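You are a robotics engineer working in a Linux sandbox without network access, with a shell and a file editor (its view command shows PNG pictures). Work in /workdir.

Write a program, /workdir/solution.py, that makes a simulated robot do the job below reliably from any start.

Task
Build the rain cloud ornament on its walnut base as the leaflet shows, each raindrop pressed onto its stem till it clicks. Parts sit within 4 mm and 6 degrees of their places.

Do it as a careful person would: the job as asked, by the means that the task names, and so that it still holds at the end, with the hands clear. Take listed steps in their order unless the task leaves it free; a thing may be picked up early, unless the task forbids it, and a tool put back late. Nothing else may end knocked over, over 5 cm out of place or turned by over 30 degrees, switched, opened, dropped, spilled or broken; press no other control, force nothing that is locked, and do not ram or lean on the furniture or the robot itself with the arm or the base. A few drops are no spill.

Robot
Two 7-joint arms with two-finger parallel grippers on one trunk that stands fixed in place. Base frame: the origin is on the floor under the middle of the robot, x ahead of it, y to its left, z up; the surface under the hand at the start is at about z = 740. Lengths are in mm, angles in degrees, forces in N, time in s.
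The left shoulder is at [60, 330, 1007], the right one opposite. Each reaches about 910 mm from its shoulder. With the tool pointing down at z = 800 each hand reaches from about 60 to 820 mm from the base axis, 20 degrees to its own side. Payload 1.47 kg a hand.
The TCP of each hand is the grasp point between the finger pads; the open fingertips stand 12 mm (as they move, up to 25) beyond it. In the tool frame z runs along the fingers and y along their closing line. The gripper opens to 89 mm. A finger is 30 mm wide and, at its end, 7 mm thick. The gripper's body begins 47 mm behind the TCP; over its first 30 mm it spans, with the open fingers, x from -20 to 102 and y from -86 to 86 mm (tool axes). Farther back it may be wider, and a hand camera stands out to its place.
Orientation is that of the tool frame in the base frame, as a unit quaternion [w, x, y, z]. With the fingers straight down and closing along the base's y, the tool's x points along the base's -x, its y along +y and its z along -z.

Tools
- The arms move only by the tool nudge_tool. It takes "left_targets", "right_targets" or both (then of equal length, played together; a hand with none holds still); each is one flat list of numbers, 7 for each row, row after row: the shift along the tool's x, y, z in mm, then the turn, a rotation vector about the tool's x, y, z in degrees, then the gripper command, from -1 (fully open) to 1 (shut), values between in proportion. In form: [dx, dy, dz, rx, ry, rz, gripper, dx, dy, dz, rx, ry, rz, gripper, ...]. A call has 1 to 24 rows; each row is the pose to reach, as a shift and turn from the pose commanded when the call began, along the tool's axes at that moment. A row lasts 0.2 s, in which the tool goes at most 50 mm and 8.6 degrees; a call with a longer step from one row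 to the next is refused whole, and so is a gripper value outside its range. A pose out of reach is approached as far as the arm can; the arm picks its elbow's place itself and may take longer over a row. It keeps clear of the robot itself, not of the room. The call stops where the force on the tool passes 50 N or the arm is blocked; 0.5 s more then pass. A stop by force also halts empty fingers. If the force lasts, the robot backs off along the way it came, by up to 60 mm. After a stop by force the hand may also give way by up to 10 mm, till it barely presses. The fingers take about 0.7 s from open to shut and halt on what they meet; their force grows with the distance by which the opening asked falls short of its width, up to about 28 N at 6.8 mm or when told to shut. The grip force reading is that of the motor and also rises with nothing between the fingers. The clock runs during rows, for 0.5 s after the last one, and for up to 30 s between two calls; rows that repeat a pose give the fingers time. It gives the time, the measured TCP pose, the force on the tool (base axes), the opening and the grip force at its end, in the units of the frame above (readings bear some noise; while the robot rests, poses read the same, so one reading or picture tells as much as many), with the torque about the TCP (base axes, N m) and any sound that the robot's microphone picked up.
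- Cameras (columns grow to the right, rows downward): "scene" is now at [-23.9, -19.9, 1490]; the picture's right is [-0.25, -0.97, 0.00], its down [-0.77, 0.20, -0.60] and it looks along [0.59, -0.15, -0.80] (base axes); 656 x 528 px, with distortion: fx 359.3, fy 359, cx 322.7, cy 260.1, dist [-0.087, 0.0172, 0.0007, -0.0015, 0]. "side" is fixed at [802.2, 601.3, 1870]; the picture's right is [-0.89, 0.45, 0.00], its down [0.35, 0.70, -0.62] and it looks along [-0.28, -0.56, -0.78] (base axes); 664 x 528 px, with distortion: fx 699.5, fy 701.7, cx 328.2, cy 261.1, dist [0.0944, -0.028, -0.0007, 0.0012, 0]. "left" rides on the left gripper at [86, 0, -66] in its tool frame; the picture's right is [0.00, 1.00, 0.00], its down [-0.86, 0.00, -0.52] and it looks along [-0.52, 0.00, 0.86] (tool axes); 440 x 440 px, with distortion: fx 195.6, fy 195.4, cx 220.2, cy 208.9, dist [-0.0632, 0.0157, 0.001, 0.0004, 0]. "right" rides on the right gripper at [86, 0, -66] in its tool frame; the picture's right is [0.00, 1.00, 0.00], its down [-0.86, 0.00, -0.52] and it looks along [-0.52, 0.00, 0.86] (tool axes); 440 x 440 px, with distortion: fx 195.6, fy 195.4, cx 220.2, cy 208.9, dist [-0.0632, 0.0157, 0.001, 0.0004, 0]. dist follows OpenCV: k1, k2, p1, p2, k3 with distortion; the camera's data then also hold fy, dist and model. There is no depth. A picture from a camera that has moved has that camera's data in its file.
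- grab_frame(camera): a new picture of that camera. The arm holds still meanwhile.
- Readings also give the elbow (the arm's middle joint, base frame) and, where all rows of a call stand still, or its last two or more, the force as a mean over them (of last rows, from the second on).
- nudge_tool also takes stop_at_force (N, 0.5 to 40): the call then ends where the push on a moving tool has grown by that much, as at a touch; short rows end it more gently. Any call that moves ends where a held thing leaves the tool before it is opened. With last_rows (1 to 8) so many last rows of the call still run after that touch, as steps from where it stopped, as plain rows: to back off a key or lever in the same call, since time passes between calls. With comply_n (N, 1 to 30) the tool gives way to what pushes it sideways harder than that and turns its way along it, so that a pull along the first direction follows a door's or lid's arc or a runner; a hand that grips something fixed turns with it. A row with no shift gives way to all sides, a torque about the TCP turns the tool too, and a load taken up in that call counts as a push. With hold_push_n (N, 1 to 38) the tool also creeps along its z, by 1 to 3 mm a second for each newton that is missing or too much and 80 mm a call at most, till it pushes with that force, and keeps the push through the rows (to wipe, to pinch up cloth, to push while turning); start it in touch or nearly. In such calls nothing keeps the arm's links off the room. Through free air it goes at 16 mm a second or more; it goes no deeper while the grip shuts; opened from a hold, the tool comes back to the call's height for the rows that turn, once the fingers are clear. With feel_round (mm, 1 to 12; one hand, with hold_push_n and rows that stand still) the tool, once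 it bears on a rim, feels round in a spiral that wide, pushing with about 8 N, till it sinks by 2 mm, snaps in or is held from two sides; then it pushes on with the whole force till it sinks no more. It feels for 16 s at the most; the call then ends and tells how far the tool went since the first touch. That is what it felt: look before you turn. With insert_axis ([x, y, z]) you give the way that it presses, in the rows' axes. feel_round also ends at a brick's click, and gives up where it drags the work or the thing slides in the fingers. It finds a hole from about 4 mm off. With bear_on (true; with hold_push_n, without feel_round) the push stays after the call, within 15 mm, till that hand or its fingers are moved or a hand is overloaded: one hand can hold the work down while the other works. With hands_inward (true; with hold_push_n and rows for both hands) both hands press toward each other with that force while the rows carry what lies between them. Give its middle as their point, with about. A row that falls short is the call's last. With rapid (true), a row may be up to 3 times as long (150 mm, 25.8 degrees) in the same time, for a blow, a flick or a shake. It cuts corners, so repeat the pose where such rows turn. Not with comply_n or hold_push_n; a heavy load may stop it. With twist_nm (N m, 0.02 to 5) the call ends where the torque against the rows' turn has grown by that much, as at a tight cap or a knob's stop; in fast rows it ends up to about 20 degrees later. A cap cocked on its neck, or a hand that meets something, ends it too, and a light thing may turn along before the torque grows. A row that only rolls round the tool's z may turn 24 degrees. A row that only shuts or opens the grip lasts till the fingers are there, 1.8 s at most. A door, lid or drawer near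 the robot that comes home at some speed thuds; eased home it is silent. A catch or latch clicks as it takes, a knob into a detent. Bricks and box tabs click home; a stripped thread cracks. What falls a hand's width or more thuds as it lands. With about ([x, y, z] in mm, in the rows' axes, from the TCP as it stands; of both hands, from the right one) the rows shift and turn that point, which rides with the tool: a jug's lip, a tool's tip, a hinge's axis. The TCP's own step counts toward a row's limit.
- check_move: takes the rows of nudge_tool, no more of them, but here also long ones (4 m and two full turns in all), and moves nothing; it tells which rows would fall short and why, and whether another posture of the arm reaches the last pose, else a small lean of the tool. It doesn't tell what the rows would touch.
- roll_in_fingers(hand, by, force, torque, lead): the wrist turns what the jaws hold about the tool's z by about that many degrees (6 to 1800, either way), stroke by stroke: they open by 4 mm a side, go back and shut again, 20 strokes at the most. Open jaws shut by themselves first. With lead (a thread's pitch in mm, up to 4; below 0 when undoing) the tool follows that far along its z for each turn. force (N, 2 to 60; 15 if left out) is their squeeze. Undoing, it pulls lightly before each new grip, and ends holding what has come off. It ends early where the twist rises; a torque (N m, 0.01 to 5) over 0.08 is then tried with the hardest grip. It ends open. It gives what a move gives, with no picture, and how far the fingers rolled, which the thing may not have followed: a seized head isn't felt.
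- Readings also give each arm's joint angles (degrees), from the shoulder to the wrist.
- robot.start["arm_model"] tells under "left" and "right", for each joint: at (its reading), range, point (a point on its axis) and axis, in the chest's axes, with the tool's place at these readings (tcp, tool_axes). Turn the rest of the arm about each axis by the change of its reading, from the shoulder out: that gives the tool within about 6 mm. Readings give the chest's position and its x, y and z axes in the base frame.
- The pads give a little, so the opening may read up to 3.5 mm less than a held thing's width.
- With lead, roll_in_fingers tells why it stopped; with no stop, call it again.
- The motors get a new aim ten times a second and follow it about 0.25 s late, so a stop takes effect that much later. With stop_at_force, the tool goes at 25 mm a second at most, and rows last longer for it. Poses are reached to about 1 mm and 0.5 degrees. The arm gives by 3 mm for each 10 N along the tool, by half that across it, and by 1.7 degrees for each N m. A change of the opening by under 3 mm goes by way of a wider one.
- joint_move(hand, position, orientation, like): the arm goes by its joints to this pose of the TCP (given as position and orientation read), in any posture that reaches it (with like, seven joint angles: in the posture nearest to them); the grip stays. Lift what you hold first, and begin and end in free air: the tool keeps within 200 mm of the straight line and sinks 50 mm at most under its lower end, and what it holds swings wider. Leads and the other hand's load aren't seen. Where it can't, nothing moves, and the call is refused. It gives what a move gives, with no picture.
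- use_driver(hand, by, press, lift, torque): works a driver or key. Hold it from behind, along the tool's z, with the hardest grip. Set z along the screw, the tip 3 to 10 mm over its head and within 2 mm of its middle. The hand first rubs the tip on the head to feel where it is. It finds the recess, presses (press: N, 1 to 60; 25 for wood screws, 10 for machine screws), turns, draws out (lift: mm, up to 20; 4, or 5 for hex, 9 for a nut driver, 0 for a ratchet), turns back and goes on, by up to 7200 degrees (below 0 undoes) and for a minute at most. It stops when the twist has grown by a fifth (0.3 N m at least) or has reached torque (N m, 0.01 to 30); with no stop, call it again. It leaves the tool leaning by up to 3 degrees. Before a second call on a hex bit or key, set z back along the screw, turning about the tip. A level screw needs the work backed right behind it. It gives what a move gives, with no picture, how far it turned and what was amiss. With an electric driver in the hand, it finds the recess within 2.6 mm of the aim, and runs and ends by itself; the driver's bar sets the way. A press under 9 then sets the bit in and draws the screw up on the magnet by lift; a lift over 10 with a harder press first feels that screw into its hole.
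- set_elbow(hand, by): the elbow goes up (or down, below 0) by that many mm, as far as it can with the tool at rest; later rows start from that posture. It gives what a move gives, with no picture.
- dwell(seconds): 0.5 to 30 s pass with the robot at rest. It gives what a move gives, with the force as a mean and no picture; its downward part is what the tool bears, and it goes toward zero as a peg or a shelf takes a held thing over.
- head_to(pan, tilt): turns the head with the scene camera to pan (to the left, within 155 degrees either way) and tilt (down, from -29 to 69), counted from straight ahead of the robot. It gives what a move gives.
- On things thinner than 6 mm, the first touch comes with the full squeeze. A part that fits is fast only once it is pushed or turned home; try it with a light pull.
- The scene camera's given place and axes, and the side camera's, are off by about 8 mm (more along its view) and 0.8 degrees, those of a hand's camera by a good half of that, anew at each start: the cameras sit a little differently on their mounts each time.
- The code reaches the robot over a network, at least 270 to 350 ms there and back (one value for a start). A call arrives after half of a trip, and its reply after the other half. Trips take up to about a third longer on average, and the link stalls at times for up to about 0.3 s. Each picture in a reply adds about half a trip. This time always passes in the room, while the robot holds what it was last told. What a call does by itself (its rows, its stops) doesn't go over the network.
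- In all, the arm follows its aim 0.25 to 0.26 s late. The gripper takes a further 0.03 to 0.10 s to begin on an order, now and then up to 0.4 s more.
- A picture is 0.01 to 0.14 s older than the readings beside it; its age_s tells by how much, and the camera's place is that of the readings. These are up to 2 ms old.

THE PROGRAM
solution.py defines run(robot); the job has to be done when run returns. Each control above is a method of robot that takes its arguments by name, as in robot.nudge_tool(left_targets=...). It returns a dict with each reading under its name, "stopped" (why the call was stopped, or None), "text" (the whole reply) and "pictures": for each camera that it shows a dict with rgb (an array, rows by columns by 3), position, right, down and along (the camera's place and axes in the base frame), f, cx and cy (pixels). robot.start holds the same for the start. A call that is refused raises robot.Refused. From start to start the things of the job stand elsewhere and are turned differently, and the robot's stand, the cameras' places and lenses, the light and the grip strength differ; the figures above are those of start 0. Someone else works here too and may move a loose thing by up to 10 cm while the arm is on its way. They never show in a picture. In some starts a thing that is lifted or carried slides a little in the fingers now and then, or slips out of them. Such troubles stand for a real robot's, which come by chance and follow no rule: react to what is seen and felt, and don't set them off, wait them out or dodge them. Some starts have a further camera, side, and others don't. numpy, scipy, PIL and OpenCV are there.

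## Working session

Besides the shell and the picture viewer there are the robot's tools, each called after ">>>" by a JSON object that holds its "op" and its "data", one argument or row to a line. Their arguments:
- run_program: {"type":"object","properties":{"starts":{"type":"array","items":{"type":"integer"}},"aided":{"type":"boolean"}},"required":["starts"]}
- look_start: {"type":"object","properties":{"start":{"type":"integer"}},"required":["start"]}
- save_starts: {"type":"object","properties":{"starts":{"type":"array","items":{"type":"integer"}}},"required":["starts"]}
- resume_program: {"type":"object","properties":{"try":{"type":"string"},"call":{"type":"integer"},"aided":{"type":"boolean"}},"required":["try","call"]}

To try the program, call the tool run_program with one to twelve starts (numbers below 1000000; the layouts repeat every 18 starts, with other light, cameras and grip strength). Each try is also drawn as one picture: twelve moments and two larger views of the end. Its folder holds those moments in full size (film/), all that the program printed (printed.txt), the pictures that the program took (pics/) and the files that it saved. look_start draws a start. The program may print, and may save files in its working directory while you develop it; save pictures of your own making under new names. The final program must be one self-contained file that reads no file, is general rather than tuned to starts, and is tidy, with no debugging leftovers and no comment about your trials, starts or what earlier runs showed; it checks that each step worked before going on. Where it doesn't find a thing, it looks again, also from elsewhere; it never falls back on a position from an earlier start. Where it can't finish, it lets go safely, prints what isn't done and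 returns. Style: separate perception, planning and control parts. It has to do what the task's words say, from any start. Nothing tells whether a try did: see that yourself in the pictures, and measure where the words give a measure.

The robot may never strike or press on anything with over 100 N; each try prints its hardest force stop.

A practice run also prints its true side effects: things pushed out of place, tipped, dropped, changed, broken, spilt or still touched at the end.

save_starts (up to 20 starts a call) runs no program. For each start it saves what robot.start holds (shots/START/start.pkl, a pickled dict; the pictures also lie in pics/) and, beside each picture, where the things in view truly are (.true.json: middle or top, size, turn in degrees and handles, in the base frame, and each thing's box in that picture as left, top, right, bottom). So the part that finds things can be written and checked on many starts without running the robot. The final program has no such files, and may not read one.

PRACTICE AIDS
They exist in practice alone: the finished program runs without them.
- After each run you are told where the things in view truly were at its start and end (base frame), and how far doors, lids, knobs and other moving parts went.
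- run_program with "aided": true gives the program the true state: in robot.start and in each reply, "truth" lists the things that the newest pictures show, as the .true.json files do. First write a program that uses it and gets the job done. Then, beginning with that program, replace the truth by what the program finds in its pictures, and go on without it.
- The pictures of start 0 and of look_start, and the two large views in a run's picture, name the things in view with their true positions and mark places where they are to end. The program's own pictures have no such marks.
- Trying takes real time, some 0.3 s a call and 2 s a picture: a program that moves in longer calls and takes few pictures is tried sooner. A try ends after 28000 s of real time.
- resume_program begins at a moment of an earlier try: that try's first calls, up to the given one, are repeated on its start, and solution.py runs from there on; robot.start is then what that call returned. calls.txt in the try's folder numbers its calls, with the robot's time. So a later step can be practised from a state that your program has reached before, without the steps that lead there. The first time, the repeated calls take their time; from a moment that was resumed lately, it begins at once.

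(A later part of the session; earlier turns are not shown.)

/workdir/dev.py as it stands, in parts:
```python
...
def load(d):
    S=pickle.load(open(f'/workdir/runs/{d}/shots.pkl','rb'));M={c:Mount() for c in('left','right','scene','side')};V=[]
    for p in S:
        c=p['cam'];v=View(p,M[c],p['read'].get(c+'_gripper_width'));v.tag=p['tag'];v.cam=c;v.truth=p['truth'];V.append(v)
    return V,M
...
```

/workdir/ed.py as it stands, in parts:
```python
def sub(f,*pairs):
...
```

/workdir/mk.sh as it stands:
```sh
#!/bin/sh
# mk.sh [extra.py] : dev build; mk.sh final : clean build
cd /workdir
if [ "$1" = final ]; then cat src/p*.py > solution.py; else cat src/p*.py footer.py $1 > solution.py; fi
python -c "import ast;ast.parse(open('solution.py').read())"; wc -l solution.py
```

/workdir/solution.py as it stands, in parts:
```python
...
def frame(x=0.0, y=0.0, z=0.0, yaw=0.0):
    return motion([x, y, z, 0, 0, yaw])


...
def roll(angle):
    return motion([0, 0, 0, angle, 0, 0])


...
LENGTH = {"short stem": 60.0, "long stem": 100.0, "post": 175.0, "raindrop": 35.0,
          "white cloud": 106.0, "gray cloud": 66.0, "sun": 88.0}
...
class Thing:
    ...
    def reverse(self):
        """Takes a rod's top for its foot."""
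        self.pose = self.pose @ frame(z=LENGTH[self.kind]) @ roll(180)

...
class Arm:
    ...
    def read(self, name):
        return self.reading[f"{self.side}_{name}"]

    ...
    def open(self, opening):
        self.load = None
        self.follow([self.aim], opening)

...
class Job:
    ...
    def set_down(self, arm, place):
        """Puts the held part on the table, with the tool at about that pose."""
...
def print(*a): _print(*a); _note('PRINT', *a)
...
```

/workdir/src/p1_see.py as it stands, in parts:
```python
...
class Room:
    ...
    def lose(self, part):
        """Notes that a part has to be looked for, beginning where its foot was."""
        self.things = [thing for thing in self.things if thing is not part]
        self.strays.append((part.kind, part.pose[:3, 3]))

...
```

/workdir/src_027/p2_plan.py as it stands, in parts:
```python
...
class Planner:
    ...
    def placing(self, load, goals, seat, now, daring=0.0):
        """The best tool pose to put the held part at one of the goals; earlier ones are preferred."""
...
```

```bash
cd /workdir; cat src/p2_plan.py; cat footer.py; cat mocks.sh
```

```text
# =============================================================================
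# Planning
# =============================================================================

class Setback(Exception):
    """A step didn't work; it may work when tried again."""


Grasp = collections.namedtuple("Grasp", "pick grip width opening rise cost")
Load = collections.namedtuple("Load", "part grip width")

# Where each part is gripped: its width there, its axis along the closing line, and the heights.
GRIPS = {"short stem": [(8, 1, (48,))], "long stem": [(8, 1, (62, 78))], "post": [(10, 1, (95, 150))],
         "raindrop": [(24, 1, (9.5,))], "white cloud": [(24, 1, (84,))],
         "gray cloud": [(10, 1, (49,)), (62, 0, (44,))], "sun": [(10, 1, (62,)), (57, 0, (67.3,))]}
LYING_ROD_GRIPS = {"short stem": (48, 42), "long stem": (56, 66), "post": (90,)}
SLIDE = dict.fromkeys(GRIPS, 22.0) | {"raindrop": 0.0}  # how far a part may have slid down in the fingers
HOVER = {kind: slide + 18 for kind, slide in SLIDE.items()}  # how far it stays over its seat when carried
LIGHT_HOLD = {"raindrop": 22.0}  # the opening to ask for; squeezed hard, a raindrop that slips shoots away
RUB = 2.5  # how far a rod is rubbed to either side to find its hole
TIGHT = 12.0  # with less room than this the hand goes slowly, feeling its way
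TILTS = np.arange(-67.5, 68, 7.5)
SPINS = np.arange(0, 360, 15.0)


def tool_pose(yaw, tilt=0.0):
    """Fingers down with the camera toward the heading yaw, then tilted to point that way."""
    return frame(yaw=yaw) @ pitch(-tilt) @ roll(180)


def tool_yaw(pose):
    return heading(pose[..., :3, 1]) + 90


def balls(radius, xs, ys, zs):
    centres = lattice(xs, ys, zs)
    return np.c_[centres, np.full(len(centres), radius)]


BODY = np.vstack([balls(10, [-12, 12], [-43, -15, 15, 43], [-56]),
                  balls(28, [0], [-27, 0, 27], [-75, -95]),
                  balls(38, [0], [-17, 17], [-120, -145]),
                  balls(22, [-37], [0], [-95, -112]),
                  balls(24, [84, 96], [0], [-85]),
                  balls(20, [38, 60], [-5, 5], [-70, -105]),
                  balls(44, [0], [0], [-175, -210, -245])])


def hand_balls(opening, load=None, sliding=False):
    """The hand, and what it holds, as balls (x, y, z, radius) in the tool frame."""
    tip = finger_tip(opening)

    def pair(out):
        return [-opening / 2 - out, opening / 2 + out]

    parts = [balls(0, [-15.5, 15.5], pair(3.5), [tip]),
             balls(3.5, [-12, -6, 0, 6, 12], pair(3.5), [tip - 3.5, tip - 9]),
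             balls(7, [-9, 0, 9], pair(6.5), [tip - 17, tip - 26, tip - 35]),
             balls(12, [-4, 4], pair(14), [tip - 47, tip - 62]),
             balls(11, [0], pair(28), [tip - 56]),
             balls(12, [0], pair(41), [tip - 68, tip - 82]),
             BODY]
    if load:
        for centre, half, radius in load.part.shape.boxes:
            group = balls(radius + half[1], *(c + np.linspace(-h, h, int(h / radius * 1.6) + 1) * (h > 2)
                                              for c, h in zip(centre, half)))
            for slid in np.arange(0, sliding * SLIDE[load.part.kind] + 1, 11):
                parts.append(np.c_[carry(load.grip, group[:, :3] - slid * UP), group[:, 3]])
    return np.vstack(parts)


class Kinematics:
    """An arm's joints, to tell which poses it reaches with ease."""

    def __init__(self, model, chest):
        self.zero = np.array(model["at"], float)
        self.limits = np.array(model["range"], float)
        self.points = carry(chest, model["point"])
        self.axes = unit(np.array(model["axis"], float)) @ chest[:3, :3].T
        self.tool = chest @ frame(*model["tcp"])
        self.tool[:3, :3] = chest[:3, :3] @ np.array(model["tool_axes"]).T
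        self.shoulder = self.points[1]
        self.length = np.linalg.norm(np.diff(self.points[[1, 3, 5]], axis=0), axis=1).sum()
        self.sense = np.sign(self.axes[0, 2])

    def outward(self, points):
        return (points - self.shoulder) * [1, 1, 0]

    def azimuth(self, points):
        return heading(self.outward(points))

    def twist(self, poses):
        """The tool's yaw against the arm's plane; the last joint has to turn about so far."""
        return wrap(tool_yaw(poses) - self.azimuth(carry(poses, [0, 0, -250])))

    def forward(self, angles):
        pose = np.tile(np.eye(4), (len(angles), 1, 1))
        points, axes = [], []
        for point, axis, turn in zip(self.points, self.axes, (angles - self.zero).T):
            points.append(carry(pose, point))
            axes.append(pose[:, :3, :3] @ axis)
            pose = pose @ motion(np.c_[np.tile(point, (len(turn), 1)), np.outer(turn, axis)]) @ frame(*-point)
        return pose @ self.tool, np.stack(points, 1), np.stack(axes, 1)

    def solve(self, poses):
        """Elbow-up joint angles for poses, the joints' places, and how far each pose is missed."""
        angles = np.tile([0.0, 0, 0, 90, 0, 90, 0], (len(poses), 1))
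        angles[:, 0] = self.sense * self.azimuth(poses[:, :3, 3])
        angles[:, 6] = -self.sense * self.twist(poses)
        elbow_up = np.tile(0.03 * np.eye(7)[:, [2, 4]], (len(poses), 1, 1))
        for _ in range(16):
            now, points, axes = self.forward(angles)
            shift = poses[:, :3, 3] - now[:, :3, 3]
            turn = Rotation.from_matrix(poses[:, :3, :3] @ np.swapaxes(now[:, :3, :3], 1, 2)).as_rotvec()
            error = np.c_[shift / 300, turn, -0.03 * np.radians(angles[:, [2, 4]])]
            slope = np.dstack([np.cross(axes, now[:, None, :3, 3] - points) / 300, axes, elbow_up])
            normal = slope @ np.swapaxes(slope, 1, 2) + 1e-3 * np.eye(7)
            step = np.degrees(np.linalg.solve(normal, slope @ error[..., None]))[..., 0]
            step *= np.minimum(1, 25 / (abs(step).max(1, keepdims=True) + 1e-9))
            angles = np.clip(angles + step, self.limits[:, 0] + 3, self.limits[:, 1] - 3)
        return angles, points, 300 * np.linalg.norm(error[:, :6], axis=1)

    def strain(self, poses):
        """A cost for poses near the trunk, the end of the reach or of a joint's range; and the forearm as balls."""
        angles, points, miss = self.solve(poses)
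        slack = np.minimum(angles - self.limits[:, 0], self.limits[:, 1] - angles).min(1)
        stretch = np.linalg.norm(points[:, 5] - self.shoulder, axis=1) / self.length
        bend = 2 * np.degrees(np.arccos(np.minimum(stretch, 1)))
        berth = np.minimum(np.linalg.norm(self.outward(points[:, 5]), axis=1), np.hypot(*points[:, 5, :2].T) - 80)
        cost = np.exp((20 - bend) / 7) + 3 * np.exp(-slack / 9) + 0.4 * np.exp(-np.maximum(angles[:, 5], -5) / 12)
        cost += np.exp((200 - berth) / 25)
        forearm = points[:, 5:6] + np.linspace(0, 0.6, 4)[:, None] * (points[:, 3:4] - points[:, 5:6])
        return np.where((miss < 1.5) & (bend > 9) & (berth > 160), cost, np.inf), forearm


class Planner:
    """Chooses grasps, viewpoints and ways for one arm."""

    def __init__(self, kinematics, room):
        self.kinematics = kinematics
        self.room = room
        self.random = np.random.default_rng(0)

    def crowding(self, centres, radii, ignore=(), scale=7.0):
        """For each set of balls, a cost for being near things, and the gap to the nearest."""
        floor = (centres[..., 2] - radii - np.minimum(0.4 * radii, 10)).min(-1) - self.room.table
        gaps = [np.where(floor < -1.0, floor, 999.0)]
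        for thing in self.room.things:
            if thing not in ignore:
                corners = carry(thing.pose, thing.shape.skin)
                margin = (radii + 6 * scale)[..., None]
                near = np.all((centres > corners.min(0) - margin) & (centres < corners.max(0) + margin), -1)
                distances = np.full(near.shape, 999.0)
                distances[near] = thing.distance(centres[near])
                gaps.append((distances - radii).min(-1))
        cost = 0
        if self.room.clutter:
            gaps.append((self.room.clutter.distance(centres) - radii).min(-1))
            cost = np.exp(-np.maximum((self.room.clutter.headroom(centres) - radii).min(-1), 0) / scale)
        return cost + 2 * np.exp(-np.maximum(gaps, 0) / scale).sum(0), np.min(gaps, 0)

    def arm_cost(self, poses, ignore=()):
        """How awkward each pose is for the arm; infinite where it can't be taken."""
        strain, forearm = self.kinematics.strain(poses)
        cost, gap = self.crowding(forearm, np.full(4, 58.0), ignore)
        return np.where(gap > 10, cost + 1.5 * strain, np.inf)

    def station_cost(self, poses, opening, rises=(0,), ignore=(), load=None, scale=7.0, least=0.5):
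        """How awkward each pose is for hand and arm, there and straight above it."""
        hand = hand_balls(opening, load)
        total = np.where(poses[:, 2, 2] < -0.15, 0.0, np.inf)
        levels = [shifted(poses, np.outer(rise, UP)) for rise in rises]
        for level in levels:
            alive = np.isfinite(total)
            cost, gap = self.crowding(carry(level[alive], hand[:, :3]), hand[:, 3], ignore, scale)
            total[alive] += np.where(gap > least, cost, np.inf)
        for level in (levels[0], levels[-1]):
            alive = np.isfinite(total)
            if alive.any():
                total[alive] += self.arm_cost(level[alive], ignore)
        return total / len(rises)

    # ---- Grasps -------------------------------------------------------------

    def holds(self, part, exact):
        """The ways to hold a part as it stands or lies: tool pose, width, contact point, cost."""
        if part.support:
            floor = carry(part.support.pose, part.support.shape.corners)[:, 2].max()
        else:
            floor = carry(part.pose, part.shape.corners)[:, 2].min()
        postures = np.vstack([lattice(TILTS, [0]), lattice(TILTS[abs(TILTS) < 16], [] if exact else [-7, 7])])
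        for (yaw, width, contact, cost), (tilt, aside) in itertools.product(pinches(part, exact), postures):
            inward, deep = pad_place(contact[2] - floor - 1.0, tilt)
            pad = frame((15.5 - inward) * np.sign(tilt), 0, deep - finger_tip(width))
            pose = frame(*contact, yaw) @ frame(aside) @ tool_pose(0, tilt) @ pad
            if np.min(part.distance(carry(pose, BODY[:, :3])) - BODY[:, 3]) > 5:
                yield pose, width, contact, cost + 0.2 * (tilt / 30) ** 2 + 2 / min(inward, deep) + abs(aside) / 7

    def grasp(self, part, goal, seat, now, daring=0.0, without=None):
        """The best grasp with which the part can be taken up and also put at the goal, or None.

        seat is what it is to sit in there, if anything; without is a thing that will be out of the way.
        """
        holds = list(self.holds(part, exact=bool(seat)))
        best = None
        for width in sorted({hold[1] for hold in holds}):
            poses, _, contacts, costs = map(np.array, zip(*(hold for hold in holds if hold[1] == width)))
            grips = np.linalg.inv(poses) @ part.pose
            turns, extra = pick_turns(part, exact=bool(seat))
            pivots = motion(np.c_[contacts, 0 * contacts])[:, None]
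            picks = pivots @ turns @ np.linalg.inv(pivots) @ poses[:, None]
            opening = min(width + (36 if part.kind == "white cloud" else 15), FULL_OPENING)
            rise = max(carry(part.pose, part.shape.corners)[:, 2].max() - contacts[:, 2].min() + 36, 60)
            taking = self.station_cost(picks.reshape(-1, 4, 4), opening, (0, rise / 2, rise), [part, without])
            taking = taking.reshape(len(poses), -1) + extra + costs[:, None]
            taking += abs(self.kinematics.twist(picks) - self.kinematics.twist(now)) / 1500
            taking += daring * self.random.random(taking.shape)
            kept = np.argsort(taking.min(1))[:80]
            picks, grips, taking = picks[kept], grips[kept], taking[kept]
            places, putting = self.placings(part, grips, width, goal, seat)
            turning = abs(self.kinematics.twist(picks)[:, :, None] - self.kinematics.twist(places)[:, None]) / 1000
            total = taking[:, :, None] + putting[:, None] + turning
            hold, turn, _ = np.unravel_index(total.argmin(), total.shape)
            if total.min() < (best.cost if best else np.inf):
                best = Grasp(picks[hold, turn], grips[hold], width, opening, rise, total.min())
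        return best

    def placings(self, part, grips, width, goal, seat):
        """For each grip, the tool poses that put the part at the goal, and their costs.

        It will do if the hand has room till a little short of it, where the part sinks home by its weight.
        """
        spins = SPINS if part.shape.round else (0, 180)
        shorts = (0, 8) if seat and not part.upright and part.kind != "raindrop" or width > 50 else (0,)
        short, spin = lattice(shorts, spins).T
        places = goal @ motion(np.outer(spin, np.eye(6)[5])) @ np.linalg.inv(grips)[:, None]
        rise = HOVER[part.kind] + (SEAT_DEPTH[part.kind] if seat else 0)
        stops = shifted(places, np.outer(short, UP)).reshape(-1, 4, 4)
        cost = self.station_cost(stops, width + 9, (0, 20, rise), [part]).reshape(len(grips), -1)
        return places, cost + short / 8 + 0.5 * (1 + places[..., 2, 2]) ** 2 + (0 if part.shape.round else spin / 120)

    def placing(self, load, goals, seat, now, daring=0.0):
        """The best tool pose to put the held part at one of the goals; earlier ones are preferred."""
        options = [self.placings(load.part, load.grip[None], load.width, goal, seat) for goal in goals]
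        places, cost = map(np.concatenate, zip(*options))
        cost = cost + abs(self.kinematics.twist(places) - self.kinematics.twist(now)) / 1000
        cost = cost + daring * self.random.random(cost.shape) + 0.1 * np.arange(len(goals))[:, None]
        if not np.isfinite(cost.min()):
            raise Setback(f"the {load.part.kind} can't be brought to its place as it is held")
        return places.reshape(-1, 4, 4)[cost.argmin()]

    # ---- Viewpoints and ways ------------------------------------------------

    def viewpoint(self, point, yaw, distance, opening, load=None):
        """A tool pose whose camera sees a point from about the heading yaw, or None."""
        options = lattice(np.arange(-60, 61, 15), np.arange(-12, 49, 12), [1, 1.2, 1.45])
        sight = CAMERA_ON_TOOL[:3, :3] @ unit(np.array([0, -0.14, 1]))
        poses = np.array([shifted(tool_pose(yaw + turn, tilt), point)
                          @ frame(*-(CAMERA_ON_TOOL[:3, 3] + sight * distance * far)) for turn, tilt, far in options])
        rises = np.outer([0, 0.5, 1], np.maximum(self.room.top() + 45 - poses[:, 2, 3], 0))
        cost = self.station_cost(poses, opening, rises, load=load, scale=18.0, least=20.0)
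        cost += (options[:, 0] / 60) ** 2 + (options[:, 1] + 12) / 50 + 2 * (options[:, 2] - 1)
        return poses[cost.argmin()] if np.isfinite(cost.min()) else None

    def route(self, start, twist, goal, openings, load=None):
< truncated lines 268-289 >
...ne]
        costs, gaps = np.zeros(fine.shape[:2]), np.full(fine.shape[:2], 999.0)
        for hand, rows in zip(hands, (slice(len(way) // 2 + 3), slice(len(way) // 2, None))):
            costs[rows], gap = self.crowding(carry(fine[rows], hand[:, :3]), hand[:, 3], scale=9.0)
            gaps[rows] = np.minimum(gaps[rows], gap)
        least = [gaps[end, end] - 2 + np.linalg.norm((fine - poses[end])[..., 3], axis=-1) / 20 for end in (0, -1)]
        free = np.all(gaps > np.minimum(np.minimum(*least), berth))
        return costs.sum() + 0.15 * len(way) if free else np.inf, gaps.min(1)

    def best_way(self, start, ways, hands, berth=4):
        costs = [self.passage(start, way, hands, berth)[0] for way in ways]
        order = np.argsort(costs)[:np.isfinite(costs).sum()]
        return next((ways[i] for i in order if np.isfinite(self.arm_cost(ways[i]))[2:].all()), None)

    def turn(self, start, twist, goal):
        """The change of yaw between two poses that the last joint, now at that twist, can follow."""
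        ends = np.array([start, goal])
        twists = self.kinematics.twist(ends)
        azimuths = self.kinematics.azimuth(carry(ends, [0, 0, -250]))
        return twists[1] - twist - wrap(twists[0] - twist) + wrap(azimuths[1] - azimuths[0])

    def skim(self, start, twist, goal, load):
        """A way that leads low over the table and round things, and rises only beside the goal; or None."""
        hands = [hand_balls(load.width, load)] * 2
        low = raised(goal, self.room.table + 85 - goal[2, 3])
        stops = np.array([shifted(low, gap * frame(yaw=yaw)[:3, 0])
                          for gap, yaw in lattice([50, 75, 105], tool_yaw(goal) + SPINS[::2])])
        tails = [np.vstack([glide(stop, up), glide(up, goal)])
                 for stop, up in zip(stops, raised(stops, max(goal[2, 3] - low[2, 3], 0)))]
        cost = self.station_cost(stops, load.width, load=load, least=15.0)
        cost += [0.1 * self.passage(stop, tail, hands, TIGHT)[0] for stop, tail in zip(stops, tails)]
        cost += sum(np.linalg.norm((stops - end)[..., 3], axis=1) / scale for end, scale in ((start, 150), (low, 75)))
        for i in np.argsort(cost)[:min(np.isfinite(cost).sum(), 4)]:
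            ways = detours(start, stops[i], self.turn(start, twist, stops[i]))
            way = self.best_way(start, [np.vstack([way, tails[i]]) for way in ways], hands, TIGHT)
            if way is not None:
                return way
        return None

    def arch(self, start, twist, goal, hands):
        """The best way that leads straight, or up, over and down, from the start to the goal; or None."""
        ends, turn = np.array([start, goal]), self.turn(start, twist, goal)
        out = self.kinematics.outward(ends[:, :3, 3])
        low, high = sorted(ends[:, 2, 3])
        ways = [self.swing(start, goal, turn)]
        for height in np.r_[high - 70:low:-70, high:max(self.room.table + 480, high + 1):35]:
            for radius in (999, 620, 500):
                pull = np.maximum(np.linalg.norm(out, axis=1, keepdims=True) - radius, 0)
                if radius == 999 or pull.max() > 15:
                    up, over = shifted(ends, np.outer(np.maximum(height - ends[:, 2, 3], 0), UP) - unit(out) * pull)
                    ways.append(np.vstack([glide(start, up), self.swing(up, over, turn), glide(over, goal)]))
        return self.best_way(start, ways, hands)

    def swing(self, start, goal, turn):
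        """Like glide, but giving the shoulder a wide berth."""
        way = glide(start, goal, turn)
        out = self.kinematics.outward(way[:, :3, 3])
        i = np.linalg.norm(out, axis=1).argmin()
        if not 1 < i < len(way) - 3 or np.linalg.norm(out[i]) > 320:
            return way
        bend, share = shifted(way[i], 400 * unit(out[i]) - out[i]), (i + 1) / len(way)
        return np.vstack([glide(start, bend, share * turn), glide(bend, goal, (1 - share) * turn)])

    def aloft(self, pose):
        """A pose near the given one that is high above all things and easy to reach."""
        place = self.kinematics.shoulder + 400 * unit(self.kinematics.outward(pose[:3, 3]))
        yaw = self.kinematics.azimuth(place) + np.clip(self.kinematics.twist(pose), -120, 120)
        return shifted(tool_pose(yaw), [*place[:2], self.room.table + 420])

    def way_out(self, pose, hand):
        """Poses that lead from a cramped one, round a bend, to the open air nearer the shoulder."""
        out = self.kinematics.outward(pose[:3, 3])
        haven = shifted(pose, 480 * unit(out) - out + max(self.room.table + 370 - pose[2, 3], 0) * UP)
        offsets = self.random.normal([0, 0, 60, 0, 0, 0], [50, 50, 50, 4, 8, 10], (80, 6))
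        bends = shifted(pose @ motion(offsets * [0, 0, 0, 1, 1, 1]), offsets[:, :3] - 40 * unit(out))
        way = self.best_way(pose, [np.vstack([glide(pose, bend), glide(bend, haven)]) for bend in bends], [hand] * 2)
        return pose[None] if way is None else np.vstack([pose[None], way])


def pinches(part, exact):
    """Where the fingers can meet a part: the tool's yaw, the width, the point, a cost.

    Unless the hold has to be exact, a lying round part may also be taken askew.
    """
    lying = part.shape.round and not part.upright
    for width, axis, heights in GRIPS[part.kind]:
        closing = np.cross(part.pose[:3, 2], UP) if lying else part.pose[:3, axis]
        sides = () if abs(closing[2]) > 0.5 else (90,) if part.shape.round and not lying else (90, -90)
        for height, side in itertools.product(LYING_ROD_GRIPS[part.kind] if part.lying_rod else heights, sides):
            cost = (width > 50) + max(height - 70, 0) / 80
            yield heading(closing) + side, width, carry(part.pose, [0, 0, height]), cost
    belly = carry(part.pose, part.shape.boxes[0][0])
    for skew in SPINS if lying and not exact else ():
        yaw = heading(part.pose[:3, 2]) + skew
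        closing = tool_pose(yaw)[:3, 1]
        span = (carry(part.pose, part.shape.corners) - belly) @ closing
        if np.ptp(span) < 75:
            cost = 1.5 + 2 * abs(closing @ part.pose[:3, 2])
            yield yaw, 3 * round(np.ptp(span) / 3), belly + closing * (span.min() + span.max()) / 2, cost


def pad_place(headroom, tilt):
    """Where on a tilted pad to grip: how far from its lower side and from its tip.

    headroom is how far the pad's lowest corner may reach below the grip point.
    """
    sine, cosine = abs(np.sin(np.radians(tilt))) + 1e-6, np.cos(np.radians(tilt))
    headroom = max(headroom, 2.0)
    inward = min(15.5, max(headroom / 2, headroom - 15 * cosine) / sine)
    return inward, min(15.0, (headroom - inward * sine) / cosine)


def pick_turns(part, exact):
    """Turns of the hand about the grip point that end in the same hold, or nearly so, and their costs."""
    spins = SPINS if part.shape.round and part.upright else [0]
    lean = 8 if part.kind == "white cloud" else 6 if part.kind == "raindrop" and not exact else 0
    turns = lattice(spins, np.unique(lean * np.arange(-2, 3)))
    axis = part.pose[:3, 0] if part.upright else unit(part.pose[:3, 2] * [1, 1, 0])
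    spun, leant = (motion(np.outer(turns[:, i], np.r_[0, 0, 0, about])) for i, about in enumerate((UP, axis)))
    lift = 20 * abs(np.sin(np.radians(turns[:, 1]))) * part.shape.round  # keeps the lower finger off the table
    return shifted(spun @ leant, np.outer(lift, UP)), abs(turns[:, 1]) / (5 if exact else 12)


def glide(start, goal, turn=None, step=42.0):
    """Poses on the straight way to the goal, eased at both ends; turn is the change of yaw on it."""
    turn = wrap(tool_yaw(goal) - tool_yaw(start)) if turn is None else turn
    shift = goal[:3, 3] - start[:3, 3]
    rest = difference(frame(yaw=turn) @ start, goal)[3:]
    rows = max(np.linalg.norm(shift) / step, np.hypot(turn, np.linalg.norm(rest)) / 7.5)
    count = int(np.ceil(rows + 1e-6)) + (rows > 0.5)
    speeds = np.minimum(2, np.minimum(np.arange(count) + 1, count - np.arange(count)))
    shares = np.cumsum(speeds) / speeds.sum()
    poses = motion(np.outer(shares * turn, np.eye(6)[5])) @ start @ motion(np.outer(shares, np.r_[0, 0, 0, rest]))
    poses[:, :3, 3] = start[:3, 3] + np.outer(shares, shift)
    return poses


def detours(start, goal, turn):
    """The straight way to the goal, and ways that bend to either side and turn early or late."""
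    yield glide(start, goal, turn)
    line = (goal - start)[:3, 3]
    for aside, first in lattice([-200, -130, -60, 0, 60, 130, 200], [0, turn / 2, turn]):
        bend = frame(yaw=first) @ start
        bend[:3, 3] = start[:3, 3] + line / 2 + aside * unit(np.cross(line, UP))
        yield np.vstack([glide(start, bend, first), glide(bend, goal, turn - first)])


class SeatSearch:
    """Where to try for a seat, as offsets along the pads and across them; each miss rules out a patch."""

    STEPS = np.arange(-7, 7.1, 0.5)

    def __init__(self, patch):
        self.patch = np.array(patch)
        self.offsets = lattice(self.STEPS, self.STEPS)
        self.chance = (1 + ((self.offsets / [1.6, 0.9]) ** 2).sum(1)) ** -2.0

    def missed(self, offset):
        self.chance *= 1 - 0.75 * np.exp(-np.linalg.norm((self.offsets - offset) / self.patch, axis=1) ** 4)

    def best(self):
        chances = ndimage.gaussian_filter(self.chance.reshape(len(self.STEPS), -1), 1.6 * self.patch)
        return self.offsets[chances.argmax()]


def free_place(room, shoulders):
    """A place on the table with room around it, handy for all the given shoulders."""
    places = lattice(np.arange(300, 600, 20), np.arange(-500, 501, 20), [room.table + 15])
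    gaps = np.min([obstacle.distance(places) for obstacle in room.things + [room.clutter]], 0)
    stretch = np.max([abs(np.linalg.norm((places - shoulder)[:, :2], axis=1) - 430) for shoulder in shoulders], 0)
    return frame(*places[np.argmax(np.minimum(gaps, 110) - 0.3 * stretch), :2], room.table)


# ---- DEV FOOTER ----
import pickle, time, traceback
np.set_printoptions(suppress=True, linewidth=200, precision=1)
class _Rec:
    def __init__(s, r):
        s._r = r; s.start = r.start; s.Refused = r.Refused; s.log = []; s.notes = []; s.t = 0; s.truth = None
    def __getattr__(s, n):
        def f(**k):
            try: r = getattr(s._r, n)(**k)
            except s.Refused as e:
                s.log.append((n, k, str(e))); raise
            d = {a: b for a, b in r.items() if a != 'text' and (a != 'pictures' or n == 'grab_frame')}
            if 'pictures' in d: d['pictures'] = {c: {a: b for a, b in p.items() if a != 'rgb'} for c, p in d['pictures'].items()}
            s.log.append((n, k, d)); s.t = r.get('time_s', s.t)
            if n == 'grab_frame': s.truth = r.get('truth')
            if r.get('stopped') and 'as much as' not in r['stopped']: _note('STOP', r['stopped'][:60])
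            for a in r:
                if 'out of reach' in a or 'fell' in a: _note('SHORT', a, r[a], r['left_joint angles'], r['right_joint angles'])
            if r.get('heard'): _note('HEARD', r['heard'])
            return r
        return f
_R = None
def _note(*a): _R.notes.append(f'{len(_R.log)} t{_R.t:.0f} ' + ' '.join(map(str, a)))
_NAME = {'walnut base': 'base', 'brass post': 'post', 'small gray cloud': 'gray cloud'}
def _true(kind, mid):
    c = [t for t in _R.truth or [] if _NAME.get(t['name'], t['name']) == kind]
    return min(c, key=lambda t: np.linalg.norm(t['centre'] - mid)) if c else None
def _wrap(cls, name, after=None, before=None):
    f = getattr(cls, name)
    def g(s, *a, **k):
        if before: before(s, *a, **k)
        r = f(s, *a, **k)
        if after: after(s, r, *a, **k)
        return r
    setattr(cls, name, g)
def _tl(p): return f'{p[:3,3].round()} yaw{wrap(tool_yaw(p)):.0f} tilt{np.degrees(np.arcsin(p[2,0])):.0f}'
def _look(s, v):
    if s.load:
        t = Thing(s.load.part.kind, s.pose @ s.load.grip); u = _true(t.kind, t.middle)
        _R.log[-1][2]['load'] = (t.kind, s.load.grip)
        if u: _note('held', t.kind, 'true-est(tool)', (u['centre'] - t.middle) @ s.pose[:3, :3], 'tilt', u['tilt'], 'w', s.opening, s.read('grip_force'))
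    _R.log[-1][2]['extra'] = (s.opening, s.mount.error.copy(), [(t.kind, t.pose) for t in s.planner.room.things])
_wrap(Arm, 'look', _look)
_wrap(Job, 'take', before=lambda s, arm, part, g: _note('TAKE', arm.side[0], part.kind, _tl(g.pick), f'cost{g.cost:.1f}'))
_wrap(Job, 'seat', after=lambda s, r, arm, step, *a: _note('SEATED', step, _tl(arm.pose), np.int32(arm.read('joint angles'))))
_wrap(Arm, 'feel_to', lambda s, r, goal, f: _note('feel', f, s.pose[:3, 3] - goal[:3, 3], s.read('contact_force'), 'stop' * bool(s.reading['stopped'])))
_wrap(SeatSearch, 'missed', lambda s, r, o: _note('MISS', o))
def _tb(s, t, *a, **k): s._b = t.pose
def _ta(s, r, t, views, *a, **k):
    u = _true(t.kind, t.middle)
    _note('track', t.kind, r, f'{s.belief(t, views):.2f}', difference(s._b, t.pose)[[0, 1, 5]], 'true-est', u and (u['centre'] - t.middle))
_wrap(Room, 'track', _ta, _tb)
_wrap(Job, 'survey', lambda s, r: _note('SURVEY', [a.mount.error for a in s.arms], [(t.kind, *np.int32(t.pose[:2, 3]).tolist(), int(heading(t.pose[:3, 0]))) for t in s.room.things if not t.support]))
_wrap(Job, 'search', before=lambda s, *a: _note('SEARCH', *a), after=lambda s, r, *a: _note('FOUND', r, s.room.things[-1].middle, s.room.things[-1].pose[:3, 2].round(2).tolist(), _true(a[0], s.room.things[-1].middle)))
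_wrap(Job, 'tally', lambda s, r, part, v, *a: r != (1, 0) and _note('tally', part.kind, r, len(v)))
_wrap(Job, 'feel_for', before=lambda s, *a, **k: _note('FEELFOR', a, k))
_wrap(Job, 'turn_over', before=lambda s, *a: _note('TURNOVER', a))
_wrap(Arm, 'rub', lambda s, r: _note('RUB', s.read('contact_force')))
_wrap(Job, 'feel_rim', lambda s, r, *a: _note('RIM', round(r, 1)))
_wrap(Planner, 'route', lambda s, r, *a: r[1].min() < 12 and _note('tight', np.int32(np.minimum(r[1], 99)).tolist()))
_wrap(Job, 'set_down', before=lambda s, arm, p: _note('SETDOWN', arm.side, _tl(p)))
_wrap(Job, 'peck', lambda s, r, arm, p, rim: _note('PECK', _tl(p), f'rim{rim:.1f} touch{r:.1f} left{arm.above(p):.1f}'))
_wrap(Arm, 'unwind', before=lambda s, g: _note('UNWIND', s.side, int(s.askew), np.int32(s.read('joint angles'))))
_print = print
def print(*a): _print(*a); _note('PRINT', *a)
_run = run
#EXTRA
def run(robot):
    global _R
    _R = _Rec(robot)
    try: _run(_R)
    except Exception:
        print(traceback.format_exc()[-900:])
    finally:
        _print('t', _R.t, 'cpu', round(time.process_time()))
        if getattr(robot, 'replay', False) is not True:
            open('notes.txt', 'w').write('\n'.join(_R.notes) + '\n')
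            pickle.dump(({k: v for k, v in robot.start.items() if k not in ('pictures', 'text')}, _R.log), open('log.pkl', 'wb'))
#!/bin/sh
# mocks.sh START... : offline smoke tests, two at a time
echo "$@" | tr ' ' '\n' | OMP_NUM_THREADS=1 xargs -P2 -I{} sh -c 'echo {} $(timeout 400 python mock.py {} 2>&1 | tail -6 | cut -c1-110)'
```

```bash
cd /workdir; cp -r src src_028; cat > e20.py <<'EOF'
from ed import sub
sub('0', '''    def reverse(self):
        """Takes a rod's top for its foot."""
        self.pose = self.pose @ frame(z=LENGTH[self.kind]) @ roll(180)
''', '''    def end_for_end(self, pose):
        """A pose of this rod, with its top taken for its foot."""
        return pose @ frame(z=LENGTH[self.kind]) @ roll(180)
''')
sub('1', '''            found[0].reverse()
''', '''            found[0].pose = found[0].end_for_end(found[0].pose)
''')
sub('4', '''            self.set_down(arm, arm.planner.placing(arm.load, [goal], None, arm.pose))
            stem.reverse()
            self.room.lose(stem)
''', '''            place = arm.planner.placing(arm.load, [goal], None, arm.pose)
            arm.load = arm.load._replace(grip=stem.end_for_end(arm.load.grip))
            self.set_down(arm, place)
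            self.room.lose(stem)
''')
EOF
python e20.py; grep -n "reverse\|end_for_end" src/*.py; sed -n 305,340p src/p1_see.py; sed -n 265,292p src/p2_plan.py; ./mk.sh final; awk 'length>120{print FILENAME": "FNR}' solution.py; python -m pyflakes solution.py 2>&1 | head
python - <<'EOF'
import ast,re
s=open('/workdir/solution.py').read()
t=ast.parse(s)
names=set()
for n in ast.walk(t):
    if isinstance(n,(ast.FunctionDef,ast.ClassDef)): names.add(n.name)
for n in t.body:
    if isinstance(n,ast.Assign):
        for x in ast.walk(n.targets[0]):
            if isinstance(x,ast.Name): names.add(x.id)
for n in sorted(names):
    if len(re.findall(r'\b'+n+r'\b',s))<2: print('unused',n)
# unused params
for n in ast.walk(t):
    if isinstance(n,ast.FunctionDef):
        used={x.id for x in ast.walk(n) if isinstance(x,ast.Name) and isinstance(x.ctx,ast.Load)}
        for a in n.args.args:
            if a.arg not in used and a.arg!='self': print('param',n.name,a.arg)
        for x in ast.walk(n):
            if isinstance(x,ast.Name) and isinstance(x.ctx,ast.Store) and x.id not in used and x.id!='_': print('local',n.name,x.id)
EOF
```

```text
src/p0_kit.py:327:    def end_for_end(self, pose):
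src/p1_see.py:537:            found[0].pose = found[0].end_for_end(found[0].pose)
src/p4_job.py:90:        turns = sorted(wrap(np.array(turns, float)), reverse=arm.twist > 0)
src/p4_job.py:465:            arm.load = arm.load._replace(grip=stem.end_for_end(arm.load.grip))
    if not thing.lying_rod:
        fit([thing], views, freedom, hiders)


# ---- Finding things by their colour -----------------------------------------

CELL = 4.0
AREA_X, AREA_Y = np.arange(150, 1080, CELL), np.arange(-1000, 900, CELL)


def sections(kind, stance):
    """Level cuts through a thing's top: the height, the places on it, and those just beside it."""
    if kind == "leaflet":
        row, ends = np.arange(-207, 208, 3.0), np.r_[-247:-219:3.0, 220:248:3.0]
        cuts = [(z, lattice(row, [z * 0.577]), lattice(ends, [z * 0.577])) for z in (60, 130)]
        return cuts + [(0, lattice(row, [6, 10]), lattice(row, [-12, -20]))]
    corners = carry(stance, SHAPES[kind].corners)
    xs, ys = (np.arange(low - 18, high + 19, 2.0) for low, high in zip(corners.min(0)[:2], corners.max(0)))
    zs = np.arange(0.5, corners[:, 2].max(), 1.5)
    solid = SHAPES[kind].contains(local(stance, lattice(xs, ys, zs))).reshape(len(xs), len(ys), -1)
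    gap, nearest = ndimage.distance_transform_edt(~solid.any(2), 2.0, return_indices=True)
    top = (solid * zs).max(2)[tuple(nearest)].ravel()
    places, gap = lattice(xs, ys), gap.ravel()
    levels = np.unique(np.round(np.quantile(top[gap == 0], [0.15, 0.5, 0.85]) / 4) * 4)
    if kind == "raindrop":
        return [(14, places[gap == 0], places[(gap > 5) & (gap < 18)])]
    cuts = [(z, places[(gap == 0) & (abs(top - z) < 7)], places[(gap > 5) & (gap < 18) & (abs(top - z) < 7)])
            for z in levels]
    return [cut for cut in cuts if len(cut[2])]


def spot(kind, views, level, known=(), stance=np.eye(4), count=1, area=True):
    """The likeliest rough poses of a thing that rests on a level, within an area, and isn't a known one."""
    cuts = sections(kind, stance)
    inks = [(view, view.ink(kind), view.without(known)) for view in views]
    maps = []
        return poses[cost.argmin()] if np.isfinite(cost.min()) else None

    def route(self, start, twist, goal, openings, load=None):
        """Tool poses that lead from the start to the goal, and how much room the hand has at each."""
        hands = [hand_balls(opening, load, sliding=True) for opening in openings]
        way = None
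        if load and load.part.kind == "raindrop" and np.linalg.norm((goal - start)[:2, 3]) > 50:
            way = self.skim(start, twist, goal, load)  # from higher up it would bounce far if it fell
        if way is None:
            way = self.arch(start, twist, goal, hands)
        if way is None:
            out, back = (self.way_out(end, hand) for end, hand in zip((start, goal), hands))
            way = self.arch(out[-1], twist, back[-1], hands)
            if way is None:
                raise Setback("there is no free way for the hand")
            way = np.vstack([out[1:], way, back[-2::-1]])
        return way, self.passage(start, way, hands)[1]

    def passage(self, start, way, hands, berth=4):
        """The cost of a way on which the hand changes its form halfway, and the least gap in each of its rows.

        The hand has to give things a berth, except close to an end of the way at which it is nearer to them.
        """
        poses = np.vstack([start[None], way])
        fine = poses[:-1, None] + np.linspace(0, 1, 6)[:, None, None] * np.diff(poses, axis=0)[:, None]
        costs, gaps = np.zeros(fine.shape[:2]), np.full(fine.shape[:2], 999.0)
        for hand, rows in zip(hands, (slice(len(way) // 2 + 3), slice(len(way) // 2, None))):
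            costs[rows], gap = self.crowding(carry(fine[rows], hand[:, :3]), hand[:, 3], scale=9.0)
2110 solution.py
python3.13: No module named pyflakes
unused run
```

```bash
cd /workdir; ./mk.sh; ./mocks.sh 0 7
```

```text
2190 solution.py
0 The ornament is built. t 504.3999999999892 cpu 41
7 The ornament is built. t 520.1999999999905 cpu 50
```

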